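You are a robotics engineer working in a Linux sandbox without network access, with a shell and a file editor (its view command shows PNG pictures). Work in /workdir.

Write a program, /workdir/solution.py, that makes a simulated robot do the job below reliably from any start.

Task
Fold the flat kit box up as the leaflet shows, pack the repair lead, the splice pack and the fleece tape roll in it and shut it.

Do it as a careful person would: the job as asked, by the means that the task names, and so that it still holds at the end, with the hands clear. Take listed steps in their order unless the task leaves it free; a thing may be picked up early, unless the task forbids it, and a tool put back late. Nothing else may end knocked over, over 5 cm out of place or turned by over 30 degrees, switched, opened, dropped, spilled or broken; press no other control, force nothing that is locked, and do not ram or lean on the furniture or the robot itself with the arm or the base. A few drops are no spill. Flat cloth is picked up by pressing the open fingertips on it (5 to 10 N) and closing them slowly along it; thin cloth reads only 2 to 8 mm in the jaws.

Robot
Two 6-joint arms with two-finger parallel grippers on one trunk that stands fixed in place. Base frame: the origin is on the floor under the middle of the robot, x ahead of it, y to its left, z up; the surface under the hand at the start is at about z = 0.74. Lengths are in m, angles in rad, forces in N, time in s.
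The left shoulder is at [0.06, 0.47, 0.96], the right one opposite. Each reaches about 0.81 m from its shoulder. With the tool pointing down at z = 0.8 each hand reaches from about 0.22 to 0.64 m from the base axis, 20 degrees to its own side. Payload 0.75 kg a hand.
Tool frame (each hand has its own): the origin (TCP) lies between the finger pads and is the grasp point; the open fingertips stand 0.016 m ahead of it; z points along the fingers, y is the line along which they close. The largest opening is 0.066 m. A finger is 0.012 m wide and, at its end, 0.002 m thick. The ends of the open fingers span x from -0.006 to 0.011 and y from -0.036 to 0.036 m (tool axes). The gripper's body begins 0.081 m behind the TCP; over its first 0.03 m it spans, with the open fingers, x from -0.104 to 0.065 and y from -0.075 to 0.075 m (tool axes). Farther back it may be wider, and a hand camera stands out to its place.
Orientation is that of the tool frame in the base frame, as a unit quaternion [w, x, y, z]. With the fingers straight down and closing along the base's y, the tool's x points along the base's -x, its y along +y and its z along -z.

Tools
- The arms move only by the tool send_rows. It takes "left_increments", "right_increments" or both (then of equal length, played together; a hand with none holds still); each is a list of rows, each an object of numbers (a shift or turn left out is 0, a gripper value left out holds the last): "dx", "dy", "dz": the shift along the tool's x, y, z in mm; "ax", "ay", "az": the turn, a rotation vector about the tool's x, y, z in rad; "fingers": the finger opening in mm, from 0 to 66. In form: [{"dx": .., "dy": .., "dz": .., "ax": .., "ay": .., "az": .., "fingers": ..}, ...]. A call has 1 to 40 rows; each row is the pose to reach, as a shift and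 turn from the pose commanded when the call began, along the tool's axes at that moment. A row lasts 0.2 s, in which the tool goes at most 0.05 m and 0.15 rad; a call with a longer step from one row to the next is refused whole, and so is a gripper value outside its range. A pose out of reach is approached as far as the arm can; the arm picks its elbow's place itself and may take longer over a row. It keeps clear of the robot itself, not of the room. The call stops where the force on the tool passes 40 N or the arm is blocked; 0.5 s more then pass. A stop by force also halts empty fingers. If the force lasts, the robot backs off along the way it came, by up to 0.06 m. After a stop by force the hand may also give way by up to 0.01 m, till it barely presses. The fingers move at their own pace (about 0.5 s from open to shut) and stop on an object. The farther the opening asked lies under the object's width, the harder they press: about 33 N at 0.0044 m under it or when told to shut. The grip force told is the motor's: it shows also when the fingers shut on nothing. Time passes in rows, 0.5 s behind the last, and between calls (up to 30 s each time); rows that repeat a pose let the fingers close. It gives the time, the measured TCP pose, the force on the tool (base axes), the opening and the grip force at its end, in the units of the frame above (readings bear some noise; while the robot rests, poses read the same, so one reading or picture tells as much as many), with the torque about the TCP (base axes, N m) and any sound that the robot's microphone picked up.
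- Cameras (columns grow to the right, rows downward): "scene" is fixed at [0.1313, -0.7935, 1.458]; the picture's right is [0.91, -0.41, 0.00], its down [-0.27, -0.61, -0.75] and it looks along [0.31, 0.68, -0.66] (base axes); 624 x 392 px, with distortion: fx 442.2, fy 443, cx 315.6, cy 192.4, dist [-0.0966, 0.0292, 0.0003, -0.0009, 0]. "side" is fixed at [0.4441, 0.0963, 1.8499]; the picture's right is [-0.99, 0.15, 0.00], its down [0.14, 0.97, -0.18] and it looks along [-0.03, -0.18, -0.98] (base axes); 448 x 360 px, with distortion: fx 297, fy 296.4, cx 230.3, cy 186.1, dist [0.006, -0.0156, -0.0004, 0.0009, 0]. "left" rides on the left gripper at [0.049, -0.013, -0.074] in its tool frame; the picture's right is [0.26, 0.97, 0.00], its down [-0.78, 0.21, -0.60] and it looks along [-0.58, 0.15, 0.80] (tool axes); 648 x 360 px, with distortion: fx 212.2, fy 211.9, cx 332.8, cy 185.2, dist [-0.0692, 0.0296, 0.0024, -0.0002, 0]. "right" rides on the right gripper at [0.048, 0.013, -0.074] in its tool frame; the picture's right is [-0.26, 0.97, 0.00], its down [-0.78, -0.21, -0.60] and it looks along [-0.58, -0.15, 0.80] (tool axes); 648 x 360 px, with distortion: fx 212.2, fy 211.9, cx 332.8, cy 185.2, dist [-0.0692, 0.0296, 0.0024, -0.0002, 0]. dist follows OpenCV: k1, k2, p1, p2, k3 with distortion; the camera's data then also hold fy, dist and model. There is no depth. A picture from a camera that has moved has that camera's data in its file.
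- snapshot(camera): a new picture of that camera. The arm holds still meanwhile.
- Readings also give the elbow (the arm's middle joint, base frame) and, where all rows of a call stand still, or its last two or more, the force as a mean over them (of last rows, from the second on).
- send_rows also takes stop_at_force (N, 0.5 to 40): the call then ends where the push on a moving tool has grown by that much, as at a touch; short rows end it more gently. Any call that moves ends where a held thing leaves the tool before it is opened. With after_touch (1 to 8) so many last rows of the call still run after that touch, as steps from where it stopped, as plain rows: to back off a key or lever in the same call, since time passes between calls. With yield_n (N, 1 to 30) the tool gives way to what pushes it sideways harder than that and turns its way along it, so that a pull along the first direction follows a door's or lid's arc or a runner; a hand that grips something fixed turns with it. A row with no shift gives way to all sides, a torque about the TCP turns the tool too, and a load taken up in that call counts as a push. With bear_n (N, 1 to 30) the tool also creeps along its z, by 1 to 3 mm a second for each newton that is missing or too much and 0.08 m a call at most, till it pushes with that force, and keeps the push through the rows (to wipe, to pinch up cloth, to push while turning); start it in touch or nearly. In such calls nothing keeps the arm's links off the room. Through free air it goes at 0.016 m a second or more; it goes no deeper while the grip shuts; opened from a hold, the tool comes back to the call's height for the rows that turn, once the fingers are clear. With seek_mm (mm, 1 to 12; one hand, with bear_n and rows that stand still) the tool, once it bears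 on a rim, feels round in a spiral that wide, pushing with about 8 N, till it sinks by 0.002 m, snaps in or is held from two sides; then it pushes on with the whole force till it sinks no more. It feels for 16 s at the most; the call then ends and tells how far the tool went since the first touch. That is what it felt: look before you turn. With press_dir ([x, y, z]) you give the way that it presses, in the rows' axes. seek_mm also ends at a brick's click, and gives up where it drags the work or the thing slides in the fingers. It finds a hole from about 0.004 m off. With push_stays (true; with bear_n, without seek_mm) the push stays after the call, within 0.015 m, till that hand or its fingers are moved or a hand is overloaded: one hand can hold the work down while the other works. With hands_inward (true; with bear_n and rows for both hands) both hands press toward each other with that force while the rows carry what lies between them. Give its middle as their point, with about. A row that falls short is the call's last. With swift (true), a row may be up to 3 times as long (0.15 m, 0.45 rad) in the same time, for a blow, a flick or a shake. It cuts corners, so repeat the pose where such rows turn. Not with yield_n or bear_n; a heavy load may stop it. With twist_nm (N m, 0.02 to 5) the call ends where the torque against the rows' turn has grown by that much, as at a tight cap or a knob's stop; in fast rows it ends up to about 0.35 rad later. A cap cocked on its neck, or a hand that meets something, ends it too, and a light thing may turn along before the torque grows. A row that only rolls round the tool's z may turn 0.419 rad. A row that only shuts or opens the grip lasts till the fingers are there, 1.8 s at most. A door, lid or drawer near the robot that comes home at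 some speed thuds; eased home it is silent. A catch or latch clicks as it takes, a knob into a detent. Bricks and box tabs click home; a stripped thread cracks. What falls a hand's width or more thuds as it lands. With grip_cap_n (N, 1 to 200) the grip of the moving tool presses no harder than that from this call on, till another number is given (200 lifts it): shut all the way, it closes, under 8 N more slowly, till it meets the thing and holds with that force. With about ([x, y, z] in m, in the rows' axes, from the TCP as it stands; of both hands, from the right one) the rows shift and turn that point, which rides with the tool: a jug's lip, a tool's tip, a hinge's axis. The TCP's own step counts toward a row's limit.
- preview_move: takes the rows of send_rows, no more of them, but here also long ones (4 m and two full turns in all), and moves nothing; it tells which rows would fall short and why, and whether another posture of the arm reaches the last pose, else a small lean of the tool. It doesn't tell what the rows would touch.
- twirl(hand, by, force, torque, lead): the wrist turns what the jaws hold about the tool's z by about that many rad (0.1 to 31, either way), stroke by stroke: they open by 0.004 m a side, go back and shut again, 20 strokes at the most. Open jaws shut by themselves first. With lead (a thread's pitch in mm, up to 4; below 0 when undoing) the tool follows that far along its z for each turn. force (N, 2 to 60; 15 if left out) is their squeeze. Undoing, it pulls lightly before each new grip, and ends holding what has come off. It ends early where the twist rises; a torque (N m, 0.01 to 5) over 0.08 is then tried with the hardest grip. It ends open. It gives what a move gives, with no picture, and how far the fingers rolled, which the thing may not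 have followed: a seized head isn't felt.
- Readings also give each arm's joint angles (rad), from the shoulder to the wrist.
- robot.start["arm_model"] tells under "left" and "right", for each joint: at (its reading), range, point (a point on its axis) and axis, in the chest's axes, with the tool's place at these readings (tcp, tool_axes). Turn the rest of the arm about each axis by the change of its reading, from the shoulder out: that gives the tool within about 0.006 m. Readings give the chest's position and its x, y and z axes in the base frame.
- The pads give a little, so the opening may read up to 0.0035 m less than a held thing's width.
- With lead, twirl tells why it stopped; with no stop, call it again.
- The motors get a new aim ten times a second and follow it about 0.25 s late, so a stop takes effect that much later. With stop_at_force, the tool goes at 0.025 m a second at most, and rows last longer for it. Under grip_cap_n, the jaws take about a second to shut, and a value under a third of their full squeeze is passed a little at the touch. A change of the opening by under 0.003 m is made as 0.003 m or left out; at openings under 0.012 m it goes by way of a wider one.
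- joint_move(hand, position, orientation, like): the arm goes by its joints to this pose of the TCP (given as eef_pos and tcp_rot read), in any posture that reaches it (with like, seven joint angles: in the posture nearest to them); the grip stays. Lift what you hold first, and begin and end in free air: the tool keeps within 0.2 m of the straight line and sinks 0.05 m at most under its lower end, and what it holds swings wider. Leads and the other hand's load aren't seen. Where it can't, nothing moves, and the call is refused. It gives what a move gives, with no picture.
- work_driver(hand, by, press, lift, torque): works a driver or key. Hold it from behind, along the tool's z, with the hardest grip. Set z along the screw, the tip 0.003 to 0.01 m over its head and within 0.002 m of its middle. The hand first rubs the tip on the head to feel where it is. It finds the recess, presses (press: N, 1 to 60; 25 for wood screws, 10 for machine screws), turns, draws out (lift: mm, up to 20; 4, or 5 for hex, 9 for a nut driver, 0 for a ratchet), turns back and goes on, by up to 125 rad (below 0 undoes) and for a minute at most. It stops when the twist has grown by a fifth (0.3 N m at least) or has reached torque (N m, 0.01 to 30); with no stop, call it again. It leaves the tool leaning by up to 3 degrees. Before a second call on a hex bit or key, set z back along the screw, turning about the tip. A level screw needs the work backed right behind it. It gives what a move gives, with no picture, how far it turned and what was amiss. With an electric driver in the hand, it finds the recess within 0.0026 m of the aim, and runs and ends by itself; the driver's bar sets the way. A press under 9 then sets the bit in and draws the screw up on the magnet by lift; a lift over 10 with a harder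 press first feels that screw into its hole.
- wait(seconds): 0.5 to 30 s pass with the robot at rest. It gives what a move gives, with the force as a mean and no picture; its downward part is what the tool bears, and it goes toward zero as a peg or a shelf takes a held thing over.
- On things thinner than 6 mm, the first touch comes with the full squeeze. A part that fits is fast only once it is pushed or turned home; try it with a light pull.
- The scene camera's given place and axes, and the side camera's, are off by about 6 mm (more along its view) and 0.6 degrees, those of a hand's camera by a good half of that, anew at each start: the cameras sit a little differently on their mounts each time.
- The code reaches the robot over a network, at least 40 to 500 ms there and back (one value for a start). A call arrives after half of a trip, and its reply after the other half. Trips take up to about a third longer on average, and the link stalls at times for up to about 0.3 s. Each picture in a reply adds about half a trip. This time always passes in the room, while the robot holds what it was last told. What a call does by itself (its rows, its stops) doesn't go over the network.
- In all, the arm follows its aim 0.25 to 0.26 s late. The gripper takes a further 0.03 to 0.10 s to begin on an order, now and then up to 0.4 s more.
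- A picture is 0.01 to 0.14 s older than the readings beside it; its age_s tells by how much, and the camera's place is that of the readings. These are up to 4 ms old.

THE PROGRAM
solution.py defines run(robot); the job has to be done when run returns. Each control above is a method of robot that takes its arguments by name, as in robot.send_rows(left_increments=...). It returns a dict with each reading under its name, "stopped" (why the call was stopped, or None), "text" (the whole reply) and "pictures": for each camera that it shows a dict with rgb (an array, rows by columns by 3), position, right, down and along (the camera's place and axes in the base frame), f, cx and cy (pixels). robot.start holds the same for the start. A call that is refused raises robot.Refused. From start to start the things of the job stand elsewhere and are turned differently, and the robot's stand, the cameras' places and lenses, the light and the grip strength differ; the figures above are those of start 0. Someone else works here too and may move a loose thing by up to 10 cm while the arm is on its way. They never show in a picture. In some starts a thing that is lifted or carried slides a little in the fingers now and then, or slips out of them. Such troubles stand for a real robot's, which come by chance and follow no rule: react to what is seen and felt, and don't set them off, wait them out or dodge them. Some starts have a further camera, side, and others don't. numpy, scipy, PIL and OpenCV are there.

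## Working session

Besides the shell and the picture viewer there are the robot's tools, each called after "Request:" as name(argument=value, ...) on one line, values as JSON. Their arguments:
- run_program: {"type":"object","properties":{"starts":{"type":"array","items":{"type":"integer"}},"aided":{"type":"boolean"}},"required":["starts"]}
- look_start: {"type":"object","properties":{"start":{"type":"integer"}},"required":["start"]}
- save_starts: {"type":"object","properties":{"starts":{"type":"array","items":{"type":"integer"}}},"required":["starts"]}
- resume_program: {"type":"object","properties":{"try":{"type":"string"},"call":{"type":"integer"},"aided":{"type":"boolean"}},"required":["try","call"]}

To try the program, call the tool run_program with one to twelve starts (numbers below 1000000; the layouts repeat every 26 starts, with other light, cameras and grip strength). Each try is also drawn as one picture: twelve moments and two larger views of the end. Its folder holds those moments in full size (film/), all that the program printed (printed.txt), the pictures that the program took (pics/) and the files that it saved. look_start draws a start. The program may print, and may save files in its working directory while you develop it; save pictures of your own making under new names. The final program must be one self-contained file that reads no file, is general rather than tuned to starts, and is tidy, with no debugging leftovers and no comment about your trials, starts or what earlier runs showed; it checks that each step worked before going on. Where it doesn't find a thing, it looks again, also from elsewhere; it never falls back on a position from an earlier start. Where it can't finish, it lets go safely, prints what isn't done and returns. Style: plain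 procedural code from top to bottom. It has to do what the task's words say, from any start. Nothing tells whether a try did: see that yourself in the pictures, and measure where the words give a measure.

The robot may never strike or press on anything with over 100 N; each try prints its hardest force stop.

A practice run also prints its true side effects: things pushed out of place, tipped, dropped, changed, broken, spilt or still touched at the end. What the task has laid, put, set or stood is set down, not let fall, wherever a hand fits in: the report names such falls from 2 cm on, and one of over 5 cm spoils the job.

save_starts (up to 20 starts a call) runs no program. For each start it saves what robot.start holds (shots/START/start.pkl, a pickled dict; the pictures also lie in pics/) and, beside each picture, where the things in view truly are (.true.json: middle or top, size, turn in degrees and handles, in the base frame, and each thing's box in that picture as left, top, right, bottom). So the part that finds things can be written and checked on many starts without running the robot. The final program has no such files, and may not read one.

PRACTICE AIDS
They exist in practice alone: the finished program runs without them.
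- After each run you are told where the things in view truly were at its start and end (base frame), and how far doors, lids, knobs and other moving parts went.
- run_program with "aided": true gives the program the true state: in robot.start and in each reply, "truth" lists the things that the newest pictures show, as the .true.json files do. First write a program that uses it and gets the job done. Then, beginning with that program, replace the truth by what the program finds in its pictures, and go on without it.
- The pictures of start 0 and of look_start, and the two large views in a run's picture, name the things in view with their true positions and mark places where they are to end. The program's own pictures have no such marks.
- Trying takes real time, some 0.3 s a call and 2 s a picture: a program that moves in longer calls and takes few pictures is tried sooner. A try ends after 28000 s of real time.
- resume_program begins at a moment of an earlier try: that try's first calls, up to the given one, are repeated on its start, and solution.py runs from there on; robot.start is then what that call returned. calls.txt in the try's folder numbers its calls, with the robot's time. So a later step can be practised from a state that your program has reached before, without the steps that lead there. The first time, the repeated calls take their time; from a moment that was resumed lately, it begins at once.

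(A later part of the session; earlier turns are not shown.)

```bash
cd /workdir && cat src/fold.py
```

```text
def felt(h):
    return np.array(W['now'][h + '_wrist_force']), np.array(W['now'][h + '_moment']), W['now'][h + '_grasp_force']


def opening(h):
    return W['now'][h + '_grip_width'] * 1e3


def pause(seconds):
    W['now'] = W['robot'].wait(seconds=seconds)
    note_wait()


def end_of(h):
    """-1 for the hand at the box's front, +1 for the hand at its lid."""
    return -1 if h == W['front'] else 1


def other(h):
    return HANDS[h == HANDS[0]]


def rise(hands, height=90):
    routes = {h: [above(W['aim'][h], max(0, height - local(W['aim'][h][0])[2]))] for h in hands}
    follow(routes, 0.04, push={h: np.zeros(3) for h in hands})
    for h in hands:
        learn_lag(h)


def travel(goals, height=110):
    """Lifts the hands, carries them across and lowers them to their goals."""
    routes = {}
    for h, goal in goals.items():
        routes[h] = [above(pose, max(0, height - local(pose[0])[2])) for pose in (W['aim'][h], goal)] + [goal]
    return follow(routes, 0.045, 0.14, push={h: np.zeros(3) for h in goals})


def lookout(h, b=0, apart=150):
    """A pose from which the hand's camera sees the box around b, and that leaves the other hand room there."""
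    s = end_of(h)
    return at(0, b + s * apart, 150), tool(0, -s * 15, s * 90), 66


def look(hands, ranges={}):
    """Refits the box to new pictures; ranges gives the creases that have moved and the angles between which they lie."""
    pics = [snap(h) for h in hands]
    fit_box(pics, (), (20, 12, 7), ranges)
    for name, (low, high) in ranges.items():
        find_fold(pics, name, low, high)
    quality = fit_box(pics, ranges, (6, 4, 3))
    note_fit(quality, ranges)
    return quality


def survey(ranges={}, b=0):
    travel({h: lookout(h, b) for h in HANDS})
    return look(HANDS, ranges)


def station():
    return vec(0.40, -W['station'] * SIGN[W['front']], np.round(W['box'][2] / np.pi) * np.pi)


def slide_box(front_rows=(-170, -20), lid_rows=(190, 330), half_width=70):
    """Slides the blank to its station under both hands' fingertips."""
    start, goal = W['box'].copy(), station()
    spots = {}
    for h in HANDS:
        rows = np.linspace(*(front_rows if h == W['front'] else lid_rows), 8)
        grid = np.array([(x, y, 3) for x in np.linspace(-half_width, half_width, 8) for y in rows]) / 1e3
        off = [np.linalg.norm((placed(box, grid)[:, :2] - [0.38, -0.2 * SIGN[h]]) * [2, 1], axis=1) for box in (start, goal)]
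        spots[h] = grid[np.max(off, 0).argmin()]
    poses = {h: [(placed(box, spots[h]), rz(box[2] - start[2]) @ tool(0, 0, 90 * end_of(h)), 20)
                 for box in np.linspace(start, goal, 8)] for h in HANDS}
    travel({h: above(poses[h][0], 30) for h in HANDS})
    land({h: poses[h][0] for h in HANDS}, (16, 8))
    follow({h: poses[h][:1] for h in HANDS}, push={h: -UP * 9 for h in HANDS})
    offsets = {h: miss_by(h) for h in HANDS}
    follow({h: poses[h][1:] for h in HANDS}, step=0.015)
    follow({h: [(poses[h][-1][0] + (offsets[h] - miss_by(h)) * [1, 1, 0], None, None)] for h in HANDS}, step=0.005)
    rise(HANDS)
    W['box'] = goal


def keep_station(side=0):
    """Slides the blank back where it has crept too far for work on that side."""
    for attempt in range(3):
        if np.abs((W['box'] - station() + [0.015 * side, 0, 0]) / [0.012 + 0.013 * abs(side), 0.02, 0.07]).max() < 1:
            return
        slide_box((-40, -20), (240, 260), 10)
        survey()


def jaws(crease, tilt, width, inset):
    """The pose with one fingertip on the card behind a crease, and the other toward its flap, raised by tilt degrees."""
    out, upright = way(*crease['out'], 0), tool(*crease['tool'])
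    R = rv(np.cross(out, UP) * np.radians(tilt)) @ upright
    return by_finger(at(*crease['place'], 3 + 5 * abs(upright[2, 0])) - out * inset / 1e3, R, -out, width)


def feel_bench(h, crease, width, inset):
    """With the inner finger bearing on the card, tilts the hand till the outer one touches the bench."""
    axis, moments = np.cross(way(*crease['out'], 0), UP), []
    for tilt in np.r_[-0.5, -1, np.arange(-1.5, -5.1, -0.33)]:
        move(h, *jaws(crease, tilt, width, inset))
        moments.append(felt(h)[1] @ axis)
        if len(moments) > 2 and moments[-1] > np.median(moments[1:-1]) + 0.25:
            break
    note('bench %.1f' % tilt, h)
    return tilt


def prise(h, name):
    """Clamps a flat flap between its edge and a fingertip that bears on the card behind its crease, and rocks it up."""
    crease, start = CREASES[name], np.radians(max(W['fold'][name], 0))
    length = crease['length']
    inset = 60 - length * np.cos(start)
    travel({h: above(jaws(crease, 1, 66, inset), 60), other(h): lookout(other(h), crease['place'][1], 300)}, 90)
    land({h: jaws(crease, 1, 66, inset)})
    bear(h, -UP * 20)
    first, slack = feel_bench(h, crease, 66, inset), 0
    for tilts in ([first] * 7, np.r_[np.linspace(first, 2, 4), np.linspace(4, 20, 8)], np.linspace(23, 40, 7)):
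        widths = inset * np.cos(np.radians(tilts)) + np.sqrt(length ** 2 - (inset * np.sin(np.radians(tilts))) ** 2) + slack
        follow({h: [(*jaws(crease, tilt, width, inset)[:2], width - 14) for tilt, width in zip(tilts, widths)]},
               push={h: -UP * (20 if tilts[0] < 20 else 14)}, grip_cap_n=15)
        slack += opening(h) - widths[-1] - 1
        note('prise %.0f %.1f' % (tilts[-1], slack), h)
        if slack < -inset - 9:
            break
    follow({h: [jaws(crease, tilts[-1] * 0.8, width, inset) for width in np.linspace(opening(h), 66, 4)]}, push={h: -UP * 7})
    rise([h], 70)


def press_home(h, normal, within=0.001):
    """Raises the push along a normal until the fingertips have got where they were sent."""
    for attempt in range(3):
        short = -miss_by(h) @ normal
        if short < within:
            return
        q = read_joints(h)
        give = (jacobian(h, q)[:3] @ strain(h, q, normal)) @ normal
        bear(h, W['push'][h] + normal * min(0.9 * short / give, 4))


def sweep(h, name, top):
    """Takes a raised flap's edge with the inside of one finger, and carries it over to the angle top."""
    crease, start = CREASES[name], W['fold'][name]
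    out, length, (a, b) = way(*crease['out'], 0), crease['length'], crease['sweep']
    R = tool(*crease['lean'])

    def pose(angle, r, lower=0):
        c, s = np.cos(np.radians(angle)), np.sin(np.radians(angle))
        return by_finger(at(a, b, max(1.5 + r * s - 1.5 * c - lower, 0.5) + 5 * abs(R[2, 0])) + out * (r * c + 1.5 * s) / 1e3, R, out, 66)

    def normal(angle):
        return UP * np.cos(np.radians(angle)) - out * np.sin(np.radians(angle))
    first = pose(start, length, 15)
    clear = (first[0] + out * (0.008 + start / 1e4), R, 66)
    travel({h: above(clear, 45)}, 80)
    land({h: clear}, (20, 9))
    if start < 55:
        follow({h: [first]}, step=0.004, push={h: -out * 8})
        follow({h: [pose(t, length, 12) for t in np.arange(start, 55, 6)]}, step=0.008, push={h: UP * 2 - out * 8})
        note('lift %s' % peek(other(h)), h)
    for low, high in ((55, 80), (80, 110), (110, 140), (140, 180)):
        angles = np.linspace(low, min(high, top), 5)[1:]
        if low < top and start < high:
            follow({h: [pose(t, length - 12) for t in angles]}, step=0.008, push={h: normal(angles.mean()) * 4})
    press_home(h, normal(top))
    note('top %s' % peek(other(h)), h)
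    pause(10)
    back = [pose(t, length - 12) for t in np.arange(top - 15, top * 0.6 - 25, -15)]
    follow({h: back + [(back[-1][0] + out * 0.012, R, 66)]}, push={h: np.zeros(3)})
    rise([h], 70)


def crease_up(h, name, top, enough):
    """Bends a flap far over, so that it springs back to the angle wanted."""
    crease = CREASES[name]
    for attempt in range(10):
        if W['fold'][name] > enough:
            return True
        keep_station(crease['out'][0])
        if W['fold'][name] < 11:
            prise(h, name)
            most = 36
        else:
            travel({h: lookout(h, crease['hold'], 230)})
            hold_down(other(h), 0, crease['hold'], 20)
            sweep(h, name, top)
            travel({h: lookout(h, crease['hold'], 230)}, 70)
            most = 110
        survey({name: (0, most)}, crease['view'])
    return False


def hold_down(h, a, b, force=18):
    """Presses the card onto the bench with both fingertips, leaning away from the other hand."""
    pose = at(a, b, 5.5), tool(0, -end_of(h) * 35, end_of(h) * 90), 60
    travel({h: above(pose, 60)})
    land({h: pose}, (16, 8))
    bear(h, -UP * force)


def fold_ear(h, s, top=140):
    """Sweeps an ear inward with the tip of the outer finger, low down so that the side wall stays as it is."""
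    e = end_of(h)
    R = tool(0, -e * 35, e * 90)

    def pose(angle, z=13):
        t = np.radians(angle)
        return by_finger(at(s * (103 - 46 * np.sin(t) + 2 * np.cos(t)), e * (102 + 46 * np.cos(t) + 2 * np.sin(t)), z), R, way(s, 0, 0), 66)
    travel({h: pose(-25, 70)}, 80)
    land({h: pose(-25)}, (20, 10))
    follow({h: [pose(k) for k in np.arange(0, top + 1, 10)]}, step=0.01)
    pause(10)
    follow({h: [pose(k) for k in np.arange(top - 20, 40, -20)] + [pose(40), pose(40, 70)]}, step=0.02)
    note('ear %s' % peek(h), h)


def right_side(h, s):
    """Nudges a side wall upright again."""
    e = end_of(h)

    def pose(a, z):
        return by_finger(at(s * a, e * 40, z), tool(0, -e * 30, e * 90), way(s, 0, 0), 66)
    travel({h: pose(126, 70)}, 80)
    land({h: pose(126, 30)}, (15,))
    follow({h: [pose(101, 30), pose(101, 30)]}, step=0.008, push={h: way(-s * 8, 0, 0)})
    note('side %s' % peek(h), h)
    follow({h: [pose(124, 30), pose(124, 70)]}, push={h: np.zeros(3)})


def grip_wall(h, s, b):
    """Takes a raised side wall between the fingers."""
    pose = at(s * 103, b, 24), tool(0, -end_of(h) * 30, end_of(h) * 90), 36
    travel({h: above(pose, 50)})
    land({h: pose}, (20, 8))
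    follow({h: [(pose[0], None, 0)] * 4}, grip_cap_n=200)
    note('wall', h)
    return 1 < opening(h) < 5


def roll_point(front, bend, r):
    """Where (b, z) the inner wall's outer face lies r mm from its crease, with the front wall and the roll at these angles."""
    t = np.radians([front, front + min(bend, 90), front + bend])
    return vec(-101.5, 1.5) + vec(-np.cos(t) @ [48, 6.7, r] - 1.5 * np.sin(t[2]), np.sin(t) @ [48, 6.7, r] - 1.5 * np.cos(t[2]))


def pusher(point, lean, width, a=0):
    """The pose that puts the tip of the finger toward the lid at (b, z), the hand leaning to the front."""
    return by_finger(at(a, *point), tool(0, lean, 180), way(0, 1, 0), width)


def raise_front(h):
    holder = other(h)
    travel({h: pusher((-222, 60), 40, 0, -10)}, 90)
    land({h: pusher((-218, 5), 40, 0, -10)}, (20, 10))
    grip_wall(holder, -1, 45)
    held = W['aim'][holder]
    follow({holder: [above(held, 42)]}, step=0.008)
    note('tilt %s' % peek(h), h)
    move(h, *pusher((-194, 5), 40, 0, -10), step=0.005)
    note('under %s' % peek(h), h)
    follow({h: [pusher((-192, 18), 40, 0, -10)], holder: [held]}, step=0.004, push={holder: -UP * 8})
    note('down %s' % peek(holder), h)
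    for front in (25, 35, 45, 55, 65):
        move(h, *pusher(roll_point(front, 0, 45.5) + [6, -14], 42, 0), step=0.008)
        note('raise %s' % peek(holder), h)
    for front, r in ((76, 30), (84, 24), (91, 24)):
        move(h, *pusher(roll_point(front, 0, r), 42, 0), step=0.008, push={h: way(0, 3, 0)})
        note('raise %s' % peek(holder), h)


def roll_front(h):
    for bend, r, force in [(15, 24, 7), (30, 24, 8), (45, 24, 8), (60, 24, 8), (75, 25, 8), (90, 27, 8), (105, 29, 10), (120, 31, 10), (135, 33, 8), (150, 34, 6), (165, 34, 4), (180, 34, 3)]:
        point, t = roll_point(91, bend, r), np.radians(min(bend, 100))
        lean = np.clip(np.degrees(np.arctan2(point[1] - 41, point[0] + 103)), -8, 42)
        width = (point[0] + 103) * np.cos(np.radians(lean)) + (point[1] - (41 if lean > -8 else 50)) * np.sin(np.radians(lean))
        width += max(0, 75 - bend) / 4
        p, R, _ = pusher(point, lean, width)
        follow({h: [(p, R, max(0, width - max(0, bend - 80) / 25))]}, step=0.004, push={h: way(0, max(force * np.cos(t), 6), -force * np.sin(t))}, grip_cap_n=200)
        note('roll %d %.0f %s' % (bend, width, peek(other(h))), h)


CREASES = {
    'near side': dict(out=(-1, 0), length=48.4, place=(-101.5, -50), tool=(0, 0, -90), sweep=(-101.5, -50), lean=(7, 28, -90), hold=-5, view=0),
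    'far side': dict(out=(1, 0), length=48.4, place=(101.5, -60), tool=(0, 8, -90), sweep=(101.5, -50), lean=(-7, 28, -90), hold=-5, view=0),
    'near wing': dict(out=(-1, 0), length=40.3, place=(-97, 260), tool=(0, 0, 90), sweep=(-97, 250), lean=(7, -28, 90), hold=200, view=190),
    'far wing': dict(out=(1, 0), length=40.3, place=(97, 260), tool=(0, 0, 90), sweep=(97, 250), lean=(-7, -28, 90), hold=200, view=190),
    'flap': dict(out=(0, 1), length=42, place=(0, 342.7), tool=(0, 0, 180), sweep=(0, 342.7), lean=(0, -18, 180), hold=225, view=240)}
```

```bash
cd /workdir && cat src/lid.py src/dev.py src/e29.py
```

```text
def lid_point(back, lid, r, inward=-1.5):
    """Where (b, z) a point lies that is r mm along the lid from its crease and so far inward of it."""
    t = np.radians([back, back + lid])
    return vec(101.5, 1.5) + vec(np.cos(t) @ [48.2, r] - inward * np.sin(t[1]), np.sin(t) @ [48.2, r] + inward * np.cos(t[1]))


def lid_pusher(point, lean):
    """The pose that puts both fingertips at (b, z), the hand reaching in from behind the lid."""
    return at(0, *point), tool(0, -lean, 90), 50


def front_grip(lean, width=0):
    return at(0, -98.2 - lean * 0.23, 13 + max(lean, 0) * 0.1), tool(0, lean, 180), width


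def grip_front(h):
    travel({h: above(front_grip(0, 40), 65)})
    land({h: front_grip(0, 40)}, (45, 20, 8))
    follow({h: [front_grip(0)] * 4}, grip_cap_n=200)
    note('front', h)
    return 6 < opening(h) < 13


def raise_lid(h):
    """Slips the fingers under the lid's end while the other hand tilts the box, and swings the lid and the back wall upright."""
    holder, start = other(h), lid_pusher((400, 22), 45)
    travel({h: above(start, 40), holder: lookout(holder)}, 80)
    land({h: start}, (15,))
    grip_front(holder)
    move(holder, *front_grip(13), turn=0.04)
    move(h, *lid_pusher((305, 24), 45), step=0.012)
    show('under', h, holder)
    follow({h: [lid_pusher(lid_point(18, 0, 165), 60)], holder: [front_grip(0)]}, step=0.008, turn=0.04)
    for leg in ((26, 34, 42, 50), (60, 70, 80, 90, 98)):
        follow({h: [lid_pusher(lid_point(back, 0, 160), 70) for back in leg]}, step=0.015)
        show('lid', h, holder)
    pause(10)
    follow({h: [lid_pusher(lid_point(back, 0, r), 70) for back, r in ((80, 160), (65, 160), (50, 160), (35, 160), (25, 165), (25, 260))]})
    show('lid', h, holder)


def carry_box(h, goal):
    """Slides the box by its front wall."""
    steps = []
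    for W['box'] in np.linspace(W['box'], goal, 6)[1:]:
        steps.append(front_grip(0))
    follow({h: steps}, step=0.012)


def straddle(gape, flap, slack=0):
    """The pose with one fingertip on the lid, which gapes by so many degrees, and the other on its flap."""
    t = np.radians(flap)
    upper = lid_point(90, 90 - gape, 171)
    lower = lid_point(90, 90 - gape, 193 + 27 * np.cos(t) + 1.5 * np.sin(t), 27 * np.sin(t) - 1.5 * np.cos(t))
    span = upper - lower
    return pusher(upper, np.degrees(np.arctan2(span[1], span[0])), np.linalg.norm(span) + slack)


def backstop(z, lean, width):
    """The pose that puts the outer fingertip against the front wall."""
    return by_finger(at(0, -104, z), tool(0, lean, 180), way(0, -1, 0), width)


def shut_lid(h):
    holder = other(h)
    follow({h: [lid_pusher(lid_point(back, 0, r), 70) for back, r in ((25, 260), (25, 165), (45, 160), (60, 160), (75, 155), (90, 150))]}, step=0.02)
    follow({h: [lid_pusher(lid_point(90, lid, 150), 70 - lid / 3) for lid in (10, 20, 30)]}, step=0.012)
    show('60', h, holder)
    follow({holder: [backstop(13, 0, 16), backstop(25, 0, 24), backstop(42, 0, 24), backstop(42, 25, 24), backstop(42, 48, 24), backstop(42, 48, 0)]}, step=0.008)
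    show('stop', h, holder)
    for lid in (38, 44, 50, 56, 62, 68):
        follow({h: [lid_pusher(lid_point(90, lid, 180 - lid), 70 - lid / 2.7)]}, step=0.008)
        show('lid %d' % lid, h)


def tuck(h):
    backer = other(h)
    follow({h: [pusher((-170, 60), 40, 0), pusher((-165, 140), 20, 40), above(straddle(22, 62, 18), 40)]})
    learn_lag(h)
    follow({h: [above(straddle(22, 62, 18), 15), straddle(16, 62, 18)]}, step=0.008)
    show('on', h)
    stop = at(0, 103, 36), tool(0, -45, 90), 60
    follow({backer: [above(W['aim'][backer], 25), (at(0, 135, 95), stop[1], 60), (at(0, 135, 36), None, None)]})
    correct(backer)
    follow({backer: [(at(0, 106, 36), None, None)]}, step=0.006)
    show('stop', backer)
    for gape, flap in ((16, 62), (16, 77), (16, 92), (16, 106), (13, 106), (10, 104)):
        follow({h: [straddle(gape, flap)]}, step=0.004, turn=0.06, push={h: way(0, (flap - 62) / 5, 0)})
        show('tuck', h)
    follow({h: [pusher(lid_point(90, 80, 171), 25, 52)]}, step=0.004, turn=0.06, push={h: np.zeros(3)})
    show('off', h)
    follow({h: [pusher(lid_point(90, 90, 171), 20, 52)]}, step=0.004, push={h: -UP * 8})
    show('home', h)
    pause(15)
    follow({backer: [(at(0, 135, 40), None, None)]})
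    rise(HANDS, 120)
    show('free', h)
SHORT={'inner wall':'in','wall top':'top','front wall':'fw','back wall':'bw','lid':'lid','lid flap':'flap'}
def slim(r):
    return {k: v for k, v in r.items() if k not in ('pictures', 'arm_model')}
def note_move(r, options):
    W['calls']=W.get('calls',0)+1
    LOG.append(('move', dict(W['cmd']), slim(r), options, W['calls']))
    extra = [l for l in r['text'].split('\n') if not l.startswith(('left_', 'right_', 'clock', 'chest', 'left joints', 'right joints','stops so far'))]
    if (extra or r['stopped']) and 'left the tool' not in r['text']: print('  call', W['calls'], ' '.join(extra).replace('(the readings are from after the stop)','').replace('; the commanded pose is now the measured one','').replace('the force on the tool passed its limit','force')[:200])
def note_snap(name, r):
    W['calls']=W.get('calls',0)+1
    if 'truth' in r: W.setdefault('truth',{}).update({t['name'].replace('flat kit box ', ''): dict(t,call=W['calls']) for t in r['truth']})
    LOG.append(('snap', name, r['pictures'][name], slim(W['now']), r.get('truth'), W['calls'], W.get('tag'), state()))
def state():
    return pickle.loads(pickle.dumps({k:v for k,v in W.items() if k not in ('robot','now','pics')}))
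def angles(fresh=0):
    T=W.get('truth',{}); out=[]
    for n,t in T.items():
        if 'now' in t and t['call']>=fresh and abs(t['now'])>0.9:
            w=n.split(); k=SHORT.get(n) or ('N' if (w[0]=='right')==(W['far']<0) else 'F')+''.join(x[0] for x in w[1:])
            out.append('%s=%.0f'%(k,t['now']))
    b=T.get('flat kit box')
    return ' '.join(sorted(out))+(' |%d %d %d %d t%d'%(*(np.array(b['centre'])*1e3).round(),b['yaw'],b['tilt']) if b else '')
def show(tag,*hands,cams=('side',)):
    W['tag']=tag; c=W['calls']+1
    for n in cams: snap(n)
    print(tag,'#%d'%W['calls'],*['%s%s%s w%.0f'%(h[0],local(tip(h)[0]).round(0),(way(1,0,0)@np.array(W['now'][h+'_wrist_force']),way(0,1,0)@np.array(W['now'][h+'_wrist_force']),W['now'][h+'_wrist_force'][2])*np.ones(3)//1,W['now'][h+'_grip_width']*1e3) for h in hands],angles(c))
def save():
    pickle.dump(LOG, open('log.pkl', 'wb'))
def run(robot):
    try:
        begin(robot); W['calls']=0; LOG.append(('start',robot.start)); main()
    finally: save()
def start_up():
    robot=W['robot']
    pics=[prepare(p,n,robot.start) for n,p in robot.start['pictures'].items()]
    W['box']=find_blank(pics); calibrate(pics,(30,25,20,12,8,5,4,3,3))
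    W['aim']={h:(*tip(h),66) for h in HANDS}
    for x,y,z,yaw,lx,ly in [(0.36,0.2,0.92,1.5,0,0),(0.46,0.16,0.88,2.2,0.2,0.3),(0.36,0.16,0.86,0.6,-0.3,0.1),(0.40,0.2,0.90,1.5,0.5,0.3),(0.40,0.16,0.85,1.5,-0.5,0.0)]:
        follow({h:[(vec(x,-SIGN[h]*y,z),rz(SIGN[h]*yaw)@ry(-ly)@rx(SIGN[h]*lx)@np.diag([-1.,1,-1]),66)] for h in HANDS},0.04,0.13)
        for h in HANDS: learn_lag(h)
        pics+=[snap(h) for h in HANDS]
    calibrate(pics,(20,12,8,5,4,3,3,3)); W['aim']={h:(*tip(h),66) for h in HANDS}
    print('box',W['box']*1e3)
    W['front'],W['back']=take_sides()
    return take_sides()
def retrack(h,reaches=(14,8,4,3)):
    pic=snap(h); pts,nr=outline_samples()
    for reach in reaches:
        y=W['box']; ok,tg,n=edge_targets(pic,camera(pic),placed(y,pts),nr@rz(y[2]).T,reach); cc,RR=camera(pic)
        r,J=linearise(lambda y:((project(pic,(placed(y,pts[ok])-cc)@RR)-tg[ok])*n[ok]).sum(1),y); w=1/(1+r**2)
        W['box']=y-np.linalg.solve(J.T@(J*w[:,None])+np.diag([1e3,1e3,1e2]),J.T@(w*r))
def peek(h, only=None):
    c=W['calls']+1; W['tag']=''; snap(h)
    s=angles(c).split(' |')[0].split()
    return ' '.join(x for x in s if x.split('=')[0] in W.get('watch',[x.split('=')[0]]))
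TN={'inner':'inner wall','top':'wall top','front':'front wall','back':'back wall','lid':'lid','flap':'lid flap'}
def tname(n):
    if n in TN: return TN[n]
    w=n.split(); return ('right ' if (w[0]=='near')==(W['far']<0) else 'left ')+' '.join(w[1:]).replace('wing','lid wing')
def true_fold(n):
    t=W.get('truth',{}).get(tname(n)); return '%.0f%s'%(t['now'],'' if t['call']>W['calls']-3 else '?') if t else '-'
def note_wait(): W['calls']+=1
def note(tag,h): print('  %s #%d w%.1f g%.0f F%.0f'%(tag,W['calls'],opening(h),felt(h)[2],np.linalg.norm(felt(h)[0])))
def note_fit(q,names):
    b=W.get('truth',{}).get('flat kit box')
    print('fit #%d q%.2f'%(W['calls'],q),'%.0f %.0f %.1f'%(*W['box'][:2]*1e3,np.degrees(W['box'][2])),'d%.0f %.0f %.1f'%(*(W['box'][:2]-b['centre'][:2])*1e3,(np.degrees(W['box'][2])-b['yaw']+180)%360-180) if b else '',*['%s %.0f/%s'%(''.join(x[:2] for x in n.split()),W['fold'][n],true_fold(n)) for n in names])
    LOG.append(('state',W['calls'],state()))
def resume(run, call):
    for e in pickle.load(open('/workdir/runs/%s/log.pkl'%run,'rb')):
        if e[0]=='snap' and e[5]==call: W.update(e[7]); W['now']=e[3]
        if e[0]=='state' and e[1]==call: W.update(e[2])
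    assert W['calls']==call
    return W['front'],W['back']
def _cloud():
    pts=[]
    for (x0,x1),(y0,y1),(z0,z1) in [((-28,28),(-76,76),(-105,-72)),((25,61),(-25,25),(-92,-70)),((-115,-40),(-23,23),(-152,-92)),((-35,35),(-35,35),(-230,-105)),((-26,26),(-50,50),(-72,-45)),((-8,12),(-36,36),(-45,16))]:
        g=np.stack(np.meshgrid(*[np.linspace(a,b,int((b-a)/14)+2) for a,b in ((x0,x1),(y0,y1),(z0,z1))]),-1).reshape(-1,3)
        pts.append(g[(g==[x0,y0,z0]).any(1)|(g==[x1,y1,z1]).any(1)])
    return np.vstack(pts)/1e3
CLOUD=_cloud(); _send=send
def send(paths,**o):
    from scipy.spatial import cKDTree
    n=max(map(len,paths.values())); worst=1
    def real(h,p,R): return fk(h,bent(h,ik(h,p,R),W['cal'][h]))
    for i in list(range(0,n,3))+[n-1]:
        P=[real(h,*(paths[h][min(i,len(paths[h])-1)][:2] if h in paths else W['cmd'][h])) for h in HANDS]
        if np.linalg.norm(P[0][0]-P[1][0])<0.3:
            worst=min(worst,cKDTree(P[0][0]+CLOUD@P[0][1].T).query(P[1][0]+CLOUD@P[1][1].T,distance_upper_bound=0.03)[0].min())
    if worst<0.016: print('  NEAR %.0f call %d'%(worst*1e3,W['calls']+1))
    far=max(stretch(h,*x[:2]) for h in paths for x in paths[h])
    if far>0.597: print('  STRETCH %.3f call %d'%(far,W['calls']+1))
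    return _send(paths,**o)
def downward(heading, lean=0, toward=(1, 0, 0)):
    """Tool axes that point down with the camera at this heading, leaning by degrees toward a direction."""
    return rv(np.cross(toward, UP) * np.radians(lean)) @ aim(-UP, rz(heading)[:, 0])
def main():
    F,L=start_up()
    for y in (0.33,0.47,0.61):
        follow({h:[(vec(0.44,-SIGN[h]*(y-0.05),1.02),downward(-SIGN[h]*np.pi/2),66)] for h in HANDS},0.045,0.14)
        for h in HANDS: learn_lag(h); W['tag']='survey'; snap(h)
    for name in ('repair lead','splice pack','fleece tape roll'):
        t=W['truth'].get(name)
        if not t: print('no',name); continue
        p=vec(*t['centre'][:2],TABLE); h=HANDS[int(p[1]<0)]
        out=unit((p-SHOULDER[h])*[1,1,0]); d=np.linalg.norm((p-SHOULDER[h])[:2]); home=np.arctan2(-out[1],-out[0])
        if d>0.62:
            R=downward(home,38,out); top=p+UP*0.025; w=44 if 'tape' in name else 24
            travel({h:(top+UP*0.05-out*0.03,R,w)},120); land({h:(top,R,w)},(20,8)); bear(h,-UP*8)
            follow({h:[(top-out*(d-0.53),R,w)]},step=0.012); note('drag',h); rise([h],120)
            snap(h); t=W['truth'][name]; p1=vec(*t['centre'][:2],TABLE); print(name,'dragged',(p1-p)*1e3,'of',-out*(d-0.53)*1e3,t['yaw'],t['tilt']); p=p1
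        heading=home if 'tape' in name else home+(np.radians(t['yaw'])-home+np.pi/2)%np.pi-np.pi/2
        R=downward(heading,10*(d>0.57 and d<=0.62),out)
        for z in (0.11,0.05):
            travel({h:(p+UP*z+R[:,0]*0.015*(z>0.1),R,66)},120*(z>0.1)); correct(h); W['tag']=name; snap(h)
        land({h:(p+UP*0.005,R,66)},(28,14))
        follow({h:[(p+UP*0.005,R,0)]*5},grip_cap_n=20); note(name,h)
        move(h,p+UP*0.05); note('up',h); snap(h); print('   ',W['truth'][name]['centre'],W['truth'][name]['tilt'])
        move(h,p+UP*0.005,step=0.012); follow({h:[(p+UP*0.005,R,66)]*2}); rise([h],120)
```

```bash
cd /workdir && for i in 11 12 13 14 15 16 17 18 19 20 21 22 23 24 25 26 27 28; do echo "--- e$i"; cat src/e$i.py; done; cat sheet.py an_lay.py
```

```text
--- e11
def main():
    F,L=resume('021_start0',23); W['moved']={}
    look(HANDS); slide_box(); survey()
    for n in ('near side','far side'): print(n,crease_up(F,n))
    survey({'near side':(50,90),'far side':(50,90)})
    W['watch']=['Ns','Fs','Nfe','Ffe','Nbe','Fbe']
    travel({F:parking(F)})
    hold_down(L,0,40)
    fold_ear(F,-1)
    fold_ear(F,1)
    rise(HANDS)
    survey({'near front ear':(0,120),'far front ear':(0,120),'near side':(50,90),'far side':(50,90)})
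    show('end',cams=('side','scene'))
--- e12
def main():
    F,L=resume('029_start0',141)
    W['watch']=['Ns','Fs','Nfe','Ffe','Nbe','Fbe']
    travel({F:parking(F)})
    hold_down(L,0,40)
    fold_ear(F,-1)
    fold_ear(F,1)
    rise(HANDS)
    survey({'near front ear':(0,120),'far front ear':(0,120),'near side':(50,90),'far side':(50,90)})
    show('end',cams=('side','scene'))
--- e13
def main():
    F,L=resume('030_start0',193)
    W['watch']=['Ns','Fs','Nbe','Fbe']
    travel({L:parking(L)})
    hold_down(F,0,-40)
    fold_ear(L,-1)
    fold_ear(L,1)
    right_side(L,1); right_side(L,-1)
    rise(HANDS)
    survey({'near back ear':(0,120),'far back ear':(0,120),'near side':(50,90),'far side':(50,90)})
    print(crease_up(F,'top',11))
    survey({'top':(0,60)})
    show('end',cams=('side','scene'))
--- e14
def main():
    F,L=resume('031_start0',231)
    print(crease_up(F,'top',11))
    survey({'top':(0,60)})
    W['watch']=['Ns','Fs','Nfe','Ffe','in','top','fw']
    travel({F:parking(F)})
    hold_down(L,0,10,20)
    roll_front(F)
    move(F,W['aim'][F][0],None,30,push={F:np.zeros(3)})
    note('open %s'%peek(L),F)
    rise(HANDS)
    survey()
    show('end',cams=('side','scene'))
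--- e15
def main():
    F,L=resume('029_start0',35)
    W['watch']=['Ns','Fs','Nfe','Ffe','Nbe','Fbe']
    travel({F:parking(F)})
    hold_down(L,0,-15,20)
    for n in ('near side','far side'): print(n,crease_up(F,n,150,83))
    fold_ear(F,-1); fold_ear(F,1)
    rise(HANDS)
    survey({'near front ear':(0,120),'far front ear':(0,120),'near side':(50,100),'far side':(50,100)})
    show('end',cams=('side','scene'))
--- e16
def trial(h,N,lam,beta,b,steps=(2,4,6,8,10),wait=0):
    out=way(1,0,0); R=rv(np.cross(UP,out)*np.radians(beta))@tool(0,lam,-90); c=5*abs(R[2,0])
    pose=lambda x,z: by_finger(at(101.5+x,b,z+c),R,out,66)
    travel({h:pose(58,30)},30); land({h:pose(58,0)},(16,8))
    follow({h:[pose(48.4,0)]},step=0.004,push={h:-UP*3})
    bear(h,-UP*3-out*N)
    f=lambda: local(tip(h)[0]+tip(h)[1][:,1]*np.sign(tip(h)[1][:,1]@out)*opening(h)/2e3)
    z0=f()[2]; s='N%d l%d b%d x%.1f z%.1f:'%(N,lam,beta,f()[0],z0-c)
    for z in steps:
        follow({h:[pose(48.4,z)]},push={h:-out*N+UP*z*0.3})
        peek(other(h)); t=W['truth'][tname('far side')]['now']
        s+=' %.1f/%.1f(%.0f)'%(f()[2]-z0,48.4*np.sin(np.radians(t)),f()[0])
        if t>11.5 or f()[2]-z0-48.4*np.sin(np.radians(t))>4: break
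    if t>3:
        pause(5); peek(other(h)); t=W['truth'][tname('far side')]['now']; s+=' w %.1f/%.1f'%(f()[2]-z0,48.4*np.sin(np.radians(t)))
    print(s)
    follow({h:[pose(58,8),pose(58,30)]},push={h:np.zeros(3)})
def main():
    F,L=resume('033_start0',62)
    for a in [(12,30,6,-50),(7,30,6,-50),(17,30,6,-50),(12,14,6,-70),(7,14,6,-70),(12,30,16,-60),(12,30,6,-50)]:
        trial(F,*a)
        travel({F:lookout(F,170)}); look([F])
--- e17
def trial(h,N,lam,beta,b,top=40):
    out=way(1,0,0); R=rv(np.cross(UP,out)*np.radians(beta))@tool(0,lam,-90); c=5*abs(R[2,0])
    pose=lambda x,z: by_finger(at(101.5+x,b,z+c),R,out,66)
    travel({h:pose(58,30)},30); land({h:pose(58,0)},(16,8))
    follow({h:[pose(49.4,0)]},step=0.004,push={h:-UP*3})
    f=lambda: local(tip(h)[0]+tip(h)[1][:,1]*np.sign(tip(h)[1][:,1]@out)*opening(h)/2e3)
    z0=f()[2]; s='N%d l%d b%d x%.1f z%.1f:'%(N,lam,beta,f()[0],z0-c)
    zs=[0]*6
    for lo,hi in ((0,12),(12,24)):
        W['push'][h]=W['push'][h]
        route=[pose(49.4-(48.4-np.sqrt(48.4**2-min(z*0.6,40)**2)),z) for z in [lo]*6+list(np.linspace(lo,hi,12))]
        follow({h:route},push={h:UP*0},bear_n=N,press_dir=[float(x) for x in W['cmd'][h][1].T@-out])
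        print(W['now']['text'].split('\n')[0][:300], [k for k in W['now'] if not k.startswith(('left','right','chest'))])
        peek(other(h)); t=W['truth'][tname('far side')]['now']
        s+=' %.1f/%.1f(%.0f)'%(f()[2]-z0,48.4*np.sin(np.radians(t)),f()[0])
        if t>10: break
    print(s)
    follow({h:[pose(62,12),pose(62,40)]},push={h:np.zeros(3)})
    print(((read_joints(h)-ik(h,*W['cmd'][h]))*1e3).round(), W['way'][h], (W['lag'][h]*1e3).round().tolist())
    W['cmd'][h]=fk(h,read_joints(h)-np.where(W['way'][h]>0,W['lag'][h][1],W['lag'][h][0]))
def main():
    F,L=resume('033_start0',62)
    for a in [(5,30,6,-50),(8,30,6,-50),(5,14,6,-70)]:
        trial(F,*a)
        travel({F:lookout(F,170)}); look([F],{'far side':(0,60)})
--- e18
def trial(h,N,lam,beta,b,upto=8):
    out=way(1,0,0); R=rv(np.cross(UP,out)*np.radians(beta))@tool(0,lam,-90); c=5*abs(R[2,0])
    pose=lambda x,z: by_finger(at(101.5+x,b,z+c),R,out,66)
    travel({h:pose(58,30)},30); land({h:pose(58,0)},(16,8))
    follow({h:[pose(48.4,0)]},step=0.004,push={h:-UP*3})
    bear(h,-UP*3-out*N)
    f=lambda: local(tip(h)[0]+tip(h)[1][:,1]*np.sign(tip(h)[1][:,1]@out)*opening(h)/2e3)
    z0=f()[2]; s='N%d l%d b%d x%.1f z%.1f:'%(N,lam,beta,f()[0],z0-c)
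    for k in range(1,20):
        z=min(2*k,upto+4); got=max(f()[2]-z0,0)
        follow({h:[pose(np.sqrt(48.4**2-got**2),z)]},push={h:-out*N+UP*min(k*1.0,12)})
        if k%2==0 or f()[2]-z0>upto:
            peek(other(h)); t=W['truth'][tname('far side')]['now']
            s+=' %.1f/%.1f(%.0f)'%(f()[2]-z0,48.4*np.sin(np.radians(t)),f()[0])
        if f()[2]-z0>upto: break
    print(s)
    follow({h:[pose(60,upto),pose(60,30)]},push={h:np.zeros(3)})
def main():
    F,L=resume('033_start0',62)
    for a in [(8,28,6,-50),(5,28,6,-50),(8,14,6,-70),(5,14,6,-70),(8,28,0,-50),(8,28,6,-50,22)]:
        trial(F,*a)
        travel({F:lookout(F,170)}); look([F],{'far side':(0,60)})
--- e19
def main():
    F,L=resume('031_start0',231)
    W['watch']=['Ns','Fs','Nfe','Ffe','in','top','fw']
    raise_front(F)
    roll_front(F)
    move(F,W['aim'][F][0],None,30,push={F:np.zeros(3)})
    move(L,W['aim'][L][0],None,30,push={L:np.zeros(3)})
    note('open %s'%peek(L),F)
    rise(HANDS)
    survey()
    show('end',cams=('side','scene'))
--- e20
def main():
    F,L=resume('037_start0',282)
    W['watch']=['Ns','Fs','Nfe','Ffe','in','top','fw']
    def pose(z,w,lean=0): return by_finger(at(0,-97,z),tool(0,lean,180),way(0,-1,0),w)
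    follow({F:[pose(20,33,-4),pose(9,36,0)]},step=0.004,push={F:way(0,3,0)})
    note('deep %s'%peek(L),F)
    for w in (28,22,16,10,0,0):
        p,R,_=pose(9,max(w,10))
        follow({F:[(p,R,w)]*3},step=0.004)
        note('close %d %s'%(w,peek(L)),F)
    if opening(F)>12:
        for lean in (4,8,12,16):
            p,R,_=pose(9,opening(F)-3,lean)
            follow({F:[(p,R,0)]*2},step=0.004)
            note('lean %d %s'%(lean,peek(L)),F)
            if opening(F)<12: break
    move(F,W['aim'][F][0],None,30,push={F:np.zeros(3)})
    move(L,W['aim'][L][0],None,30,push={L:np.zeros(3)})
    note('open %s'%peek(L),F)
    rise(HANDS)
    W['fold'].update(front=90,top=90,inner=90)
    survey()
    show('end',cams=('side','scene'))
--- e21
def main():
    F,L=resume('038_start0',302)
    W['watch']=['Ns','Fs','Nfe','Ffe','in','top','fw']
    def pose(z,w,lean=0): return by_finger(at(0,-97,z),tool(0,lean,180),way(0,-1,0),w)
    for lean in (8,10,12,6,2,-2,-6,-10):
        p,R,_=pose(9,max(opening(F)-3,8),lean)
        follow({F:[(p,R,0)]*3},step=0.004)
        note('lean %d %s'%(lean,peek(L)),F)
    move(F,W['aim'][F][0],None,30,push={F:np.zeros(3)})
    move(L,W['aim'][L][0],None,30,push={L:np.zeros(3)})
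    note('open %s'%peek(L),F)
    rise(HANDS)
    W['fold'].update(front=90,top=90,inner=90)
    survey()
    show('end',cams=('side','scene'))
--- e22
CR = {'near side': dict(place=(-101.5, -50), out=(-1, 0), length=48.4, tool=(0, 0, -90), view=150),
      'far side': dict(place=(101.5, -80), out=(1, 0), length=48.4, tool=(0, 12, -90), view=150),
      'near wing': dict(place=(-97, 270), out=(-1, 0), length=40.3, tool=(0, 0, 90), view=330),
      'far wing': dict(place=(97, 295), out=(1, 0), length=40.3, tool=(0, 0, 90), view=330)}
def jaws(crease, tilt, width, inset):
    out, upright = way(*crease['out'], 0), tool(*crease['tool'])
    R = rv(np.cross(out, UP) * np.radians(tilt)) @ upright
    return by_finger(at(*crease['place'], 3 + 5 * abs(upright[2, 0])) - out * inset / 1e3, R, -out, width)
def fz(h,c):
    out=way(*c['out'],0); p,R=tip(h); y=R[:,1]*np.sign(R[:,1]@out)
    return local(p-y*opening(h)/2e3), local(p+y*opening(h)/2e3), np.degrees(np.arcsin(y[2])), felt(h)[1]@np.cross(out,UP)
def scan(h,n):
    c=CR[n]; ins=60-c['length']
    travel({h:above(jaws(c,-7,66,ins),60)},80); land({h:above(jaws(c,-7,66,ins),5)})
    s=n
    for t in (-7,-6,-5,-4,-3,-2,-1,0,1,0,-1,-2,-3,-4,-5):
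        follow({h:[above(jaws(c,t,66,ins),max(0,-3-66*np.sin(np.radians(t))))]},push={h:-UP*18})
        a,b,tt,m=fz(h,c); s+='\n %d: %.1f z1 %.1f z2 %.1f m %.2f x %.1f'%(t,tt,a[2],b[2],m,a[0])
    print(s); rise([h])
def main():
    F,L=resume('029_start0',35)
    travel({L:parking(L)})
    scan(F,'near side'); scan(F,'far side')
    travel({F:parking(F)})
    scan(L,'near wing'); scan(L,'far wing')
--- e23
def main():
    F,L=resume('029_start0',35)
    W['watch']=['Ns','Fs','Nlw','Flw']; W['cap']=(9,7)
    travel({L:lookout(L,200)})
    print(crease_up(F,'far side',135,74))
    travel({F:lookout(F,100)})
    print(crease_up(L,'far wing',152,84))
--- e24
def main():
    F,L=resume('039_start0',325)
    W['watch']=['Nlw','Flw']
    print(crease_up(L,'near wing',155,85))
    print(crease_up(L,'far wing',155,85))
    show('end',cams=('side','scene'))
--- e25
def main():
    F,L=resume('043_start0',509); W['station']=0.12
    W['watch']=['flap','lid','bw']
    print(crease_up(L,'flap',105,50))
    show('end',cams=('side','scene'))
--- e26
def main():
    F,L=resume('044_start0',565); W['station']=0.12
    W['watch']=['flap','lid','bw','Nbe','Ns']
    raise_lid(L)
    show('end',cams=('side','scene'))
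--- e27
def main():
    F,L=resume('044_start0',565); W['station']=0.02
    W['lag']={h:LAG.copy() for h in HANDS}
    raise_lid(L)
    move(L,at(0,420,190)); learn_lag(L)
    move(F,*front_grip(0,40)); rise([F]); look([F],{'back':(20,70)}); grip_front(F)
    carry_box(F,station())
    shut_lid(L)
    show('end',cams=('side','scene'))
--- e28
def main():
    F,L=resume('050_start0',613); W['station']=0.02
    tuck(F)
    pause(20)
    show('end',cams=('side','scene'))
import sys,pickle,cv2,numpy as np
# usage: sheet.py run [camera filter] [first call] [last call] -> v/a.jpg
L=pickle.load(open(sys.argv[1]+'/log.pkl','rb'))
cams=sys.argv[2].split(',') if len(sys.argv)>2 else None
calls=[int(x) for x in sys.argv[3].split(',')] if len(sys.argv)>3 and ',' in sys.argv[3] else None
lo,hi=(int(x) for x in sys.argv[3].split('-')) if len(sys.argv)>3 and '-' in sys.argv[3] else (0,9999)
cols=int(sys.argv[4]) if len(sys.argv)>4 else 2
ims=[]
for e in L:
    if e[0]=='snap' and (not cams or cams==['all'] or e[1] in cams) and lo<=e[5]<=hi and (not calls or e[5] in calls):
        im=np.ascontiguousarray(e[2]['rgb'][...,::-1]); c=np.zeros((392,648,3),np.uint8); c[:im.shape[0],:im.shape[1]]=im
        cv2.putText(c,'%d %s %s'%(e[5],e[1],e[6]),(4,385),0,0.6,(0,255,255),2); ims.append(c)
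while len(ims)%cols: ims.append(ims[0]*0)
S=np.vstack([np.hstack(ims[i:i+cols]) for i in range(0,len(ims),cols)])
if S.shape[1]>1500: S=cv2.resize(S,None,fx=1500/S.shape[1],fy=1500/S.shape[1],interpolation=cv2.INTER_AREA)
cv2.imwrite('v/a.jpg',S); print(S.shape)
import json,glob,pickle,cv2,numpy as np
for f in ('geo','cal'): exec(open('src/%s.py'%f).read())
ims=[]
for s in range(26):
    S=pickle.load(open('shots/%d/start.pkl'%s,'rb'))
    T={}
    for f in glob.glob('shots/%d/pics/*.true.json'%s):
        t=json.load(open(f)); t=t if isinstance(t,list) else t['things']
        T.update({x['name']:x for x in t})
    X,Y=np.meshgrid(np.arange(0.85,0.15,-0.004),np.arange(0.7,-0.7,-0.004),indexing='ij')
    G=np.stack([X,Y,0*X+TABLE],-1)
    n='side' if 'side' in S['pictures'] else 'scene'
    pic=prepare(S['pictures'][n],n,S); c,R=pic['told']; q=(G-c)@R; uv=project(pic,q)
    im=np.ascontiguousarray(sample(pic['rgb'],uv)[...,::-1]*in_view(pic,q,uv)[...,None]).astype(np.uint8)
    px=lambda p:np.round(np.c_[(0.7-p[:,1])/0.004,(0.85-p[:,0])/0.004]).astype(np.int32)
    b=T['flat kit box']; yaw=np.pi if abs(b['yaw'])>90 else 0
    cv2.polylines(im,[px(OUTLINE@rz(yaw)[:2,:2].T+[0.41,0])],True,(0,0,255),1)
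    for k,t in T.items():
        if 'flat kit' not in k:
            a,bb=t['size'][:2]; P=np.array([[a,bb],[a,-bb],[-a,-bb],[-a,bb]])/2@rz(np.radians(t['yaw']))[:2,:2].T+t['centre'][:2]
            cv2.polylines(im,[px(P)],True,(0,255,255),1)
    cv2.putText(im,str(s),(4,16),0,0.6,(0,255,0),2); ims.append(im)
while len(ims)%4: ims.append(ims[0]*0)
cv2.imwrite('v/a.jpg',np.vstack([np.hstack(ims[i:i+4]) for i in range(0,len(ims),4)]))
```

```bash
cd /workdir && python3 - <<'E'
import pickle
for s in (9,17,21,8):
    L=pickle.load(open('runs/052_start%d/log.pkl'%s,'rb'))
    print(s,[(e[5],e[1][0],(e[6] or '')[:6]) for e in L if e[0]=='snap' and e[6]])
E
python3 sheet.py runs/052_start21 left,right 16-200 3; cat runs/052_start21/printed.txt
```

```text
9 [(17, 'l', 'survey'), (18, 'r', 'survey'), (20, 'l', 'survey'), (21, 'r', 'survey'), (23, 'l', 'survey'), (24, 'r', 'survey'), (26, 'l', 'repair'), (28, 'l', 'repair'), (34, 'l', 'repair'), (45, 'l', 'repair'), (47, 'l', 'splice'), (49, 'l', 'splice'), (55, 'l', 'splice'), (60, 'r', 'fleece'), (62, 'r', 'fleece'), (68, 'r', 'fleece')]
17 [(17, 'l', 'survey'), (18, 'r', 'survey'), (20, 'l', 'survey'), (21, 'r', 'survey'), (23, 'l', 'survey'), (24, 'r', 'survey'), (32, 'l', 'survey'), (34, 'l', 'repair'), (36, 'l', 'repair'), (42, 'l', 'repair'), (47, 'l', 'splice'), (49, 'l', 'splice'), (55, 'l', 'splice'), (60, 'r', 'fleece'), (62, 'r', 'fleece'), (68, 'r', 'fleece')]
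21 [(17, 'l', 'survey'), (18, 'r', 'survey'), (20, 'l', 'survey'), (21, 'r', 'survey'), (23, 'l', 'survey'), (24, 'r', 'survey'), (26, 'l', 'repair'), (28, 'l', 'repair'), (34, 'l', 'repair'), (39, 'l', 'splice'), (41, 'l', 'splice'), (47, 'l', 'splice'), (58, 'r', 'splice'), (60, 'r', 'fleece'), (62, 'r', 'fleece'), (68, 'r', 'fleece')]
8 [(17, 'l', 'survey'), (18, 'r', 'survey'), (20, 'l', 'survey'), (21, 'r', 'survey'), (23, 'l', 'survey'), (24, 'r', 'survey'), (26, 'l', 'repair'), (28, 'l', 'repair'), (34, 'l', 'repair'), (39, 'l', 'splice'), (41, 'l', 'splice'), (47, 'l', 'splice'), (52, 'r', 'fleece'), (54, 'r', 'fleece'), (60, 'r', 'fleece')]
(1815, 1500, 3)
box [ 451.4   114.04 3067.47]
  repair lead #32 w37.4 g19 F7
  up #33 w37.4 g18 F10
    [0.405, 0.467, 0.795] 1
  splice pack #45 w44.4 g18 F5
  up #46 w44.6 g18 F8
    [0.578, 0.388, 0.789] 2
  drag #56 w43.2 g0 F12
fleece tape roll dragged [-125.  -59.    0.] of [-134.78  -53.01    0.  ] -48.0 0
  fleece tape roll #66 w0.0 g3 F24
  up #67 w0.0 g0 F7
    [0.57, -0.284, 0.749] 0
```

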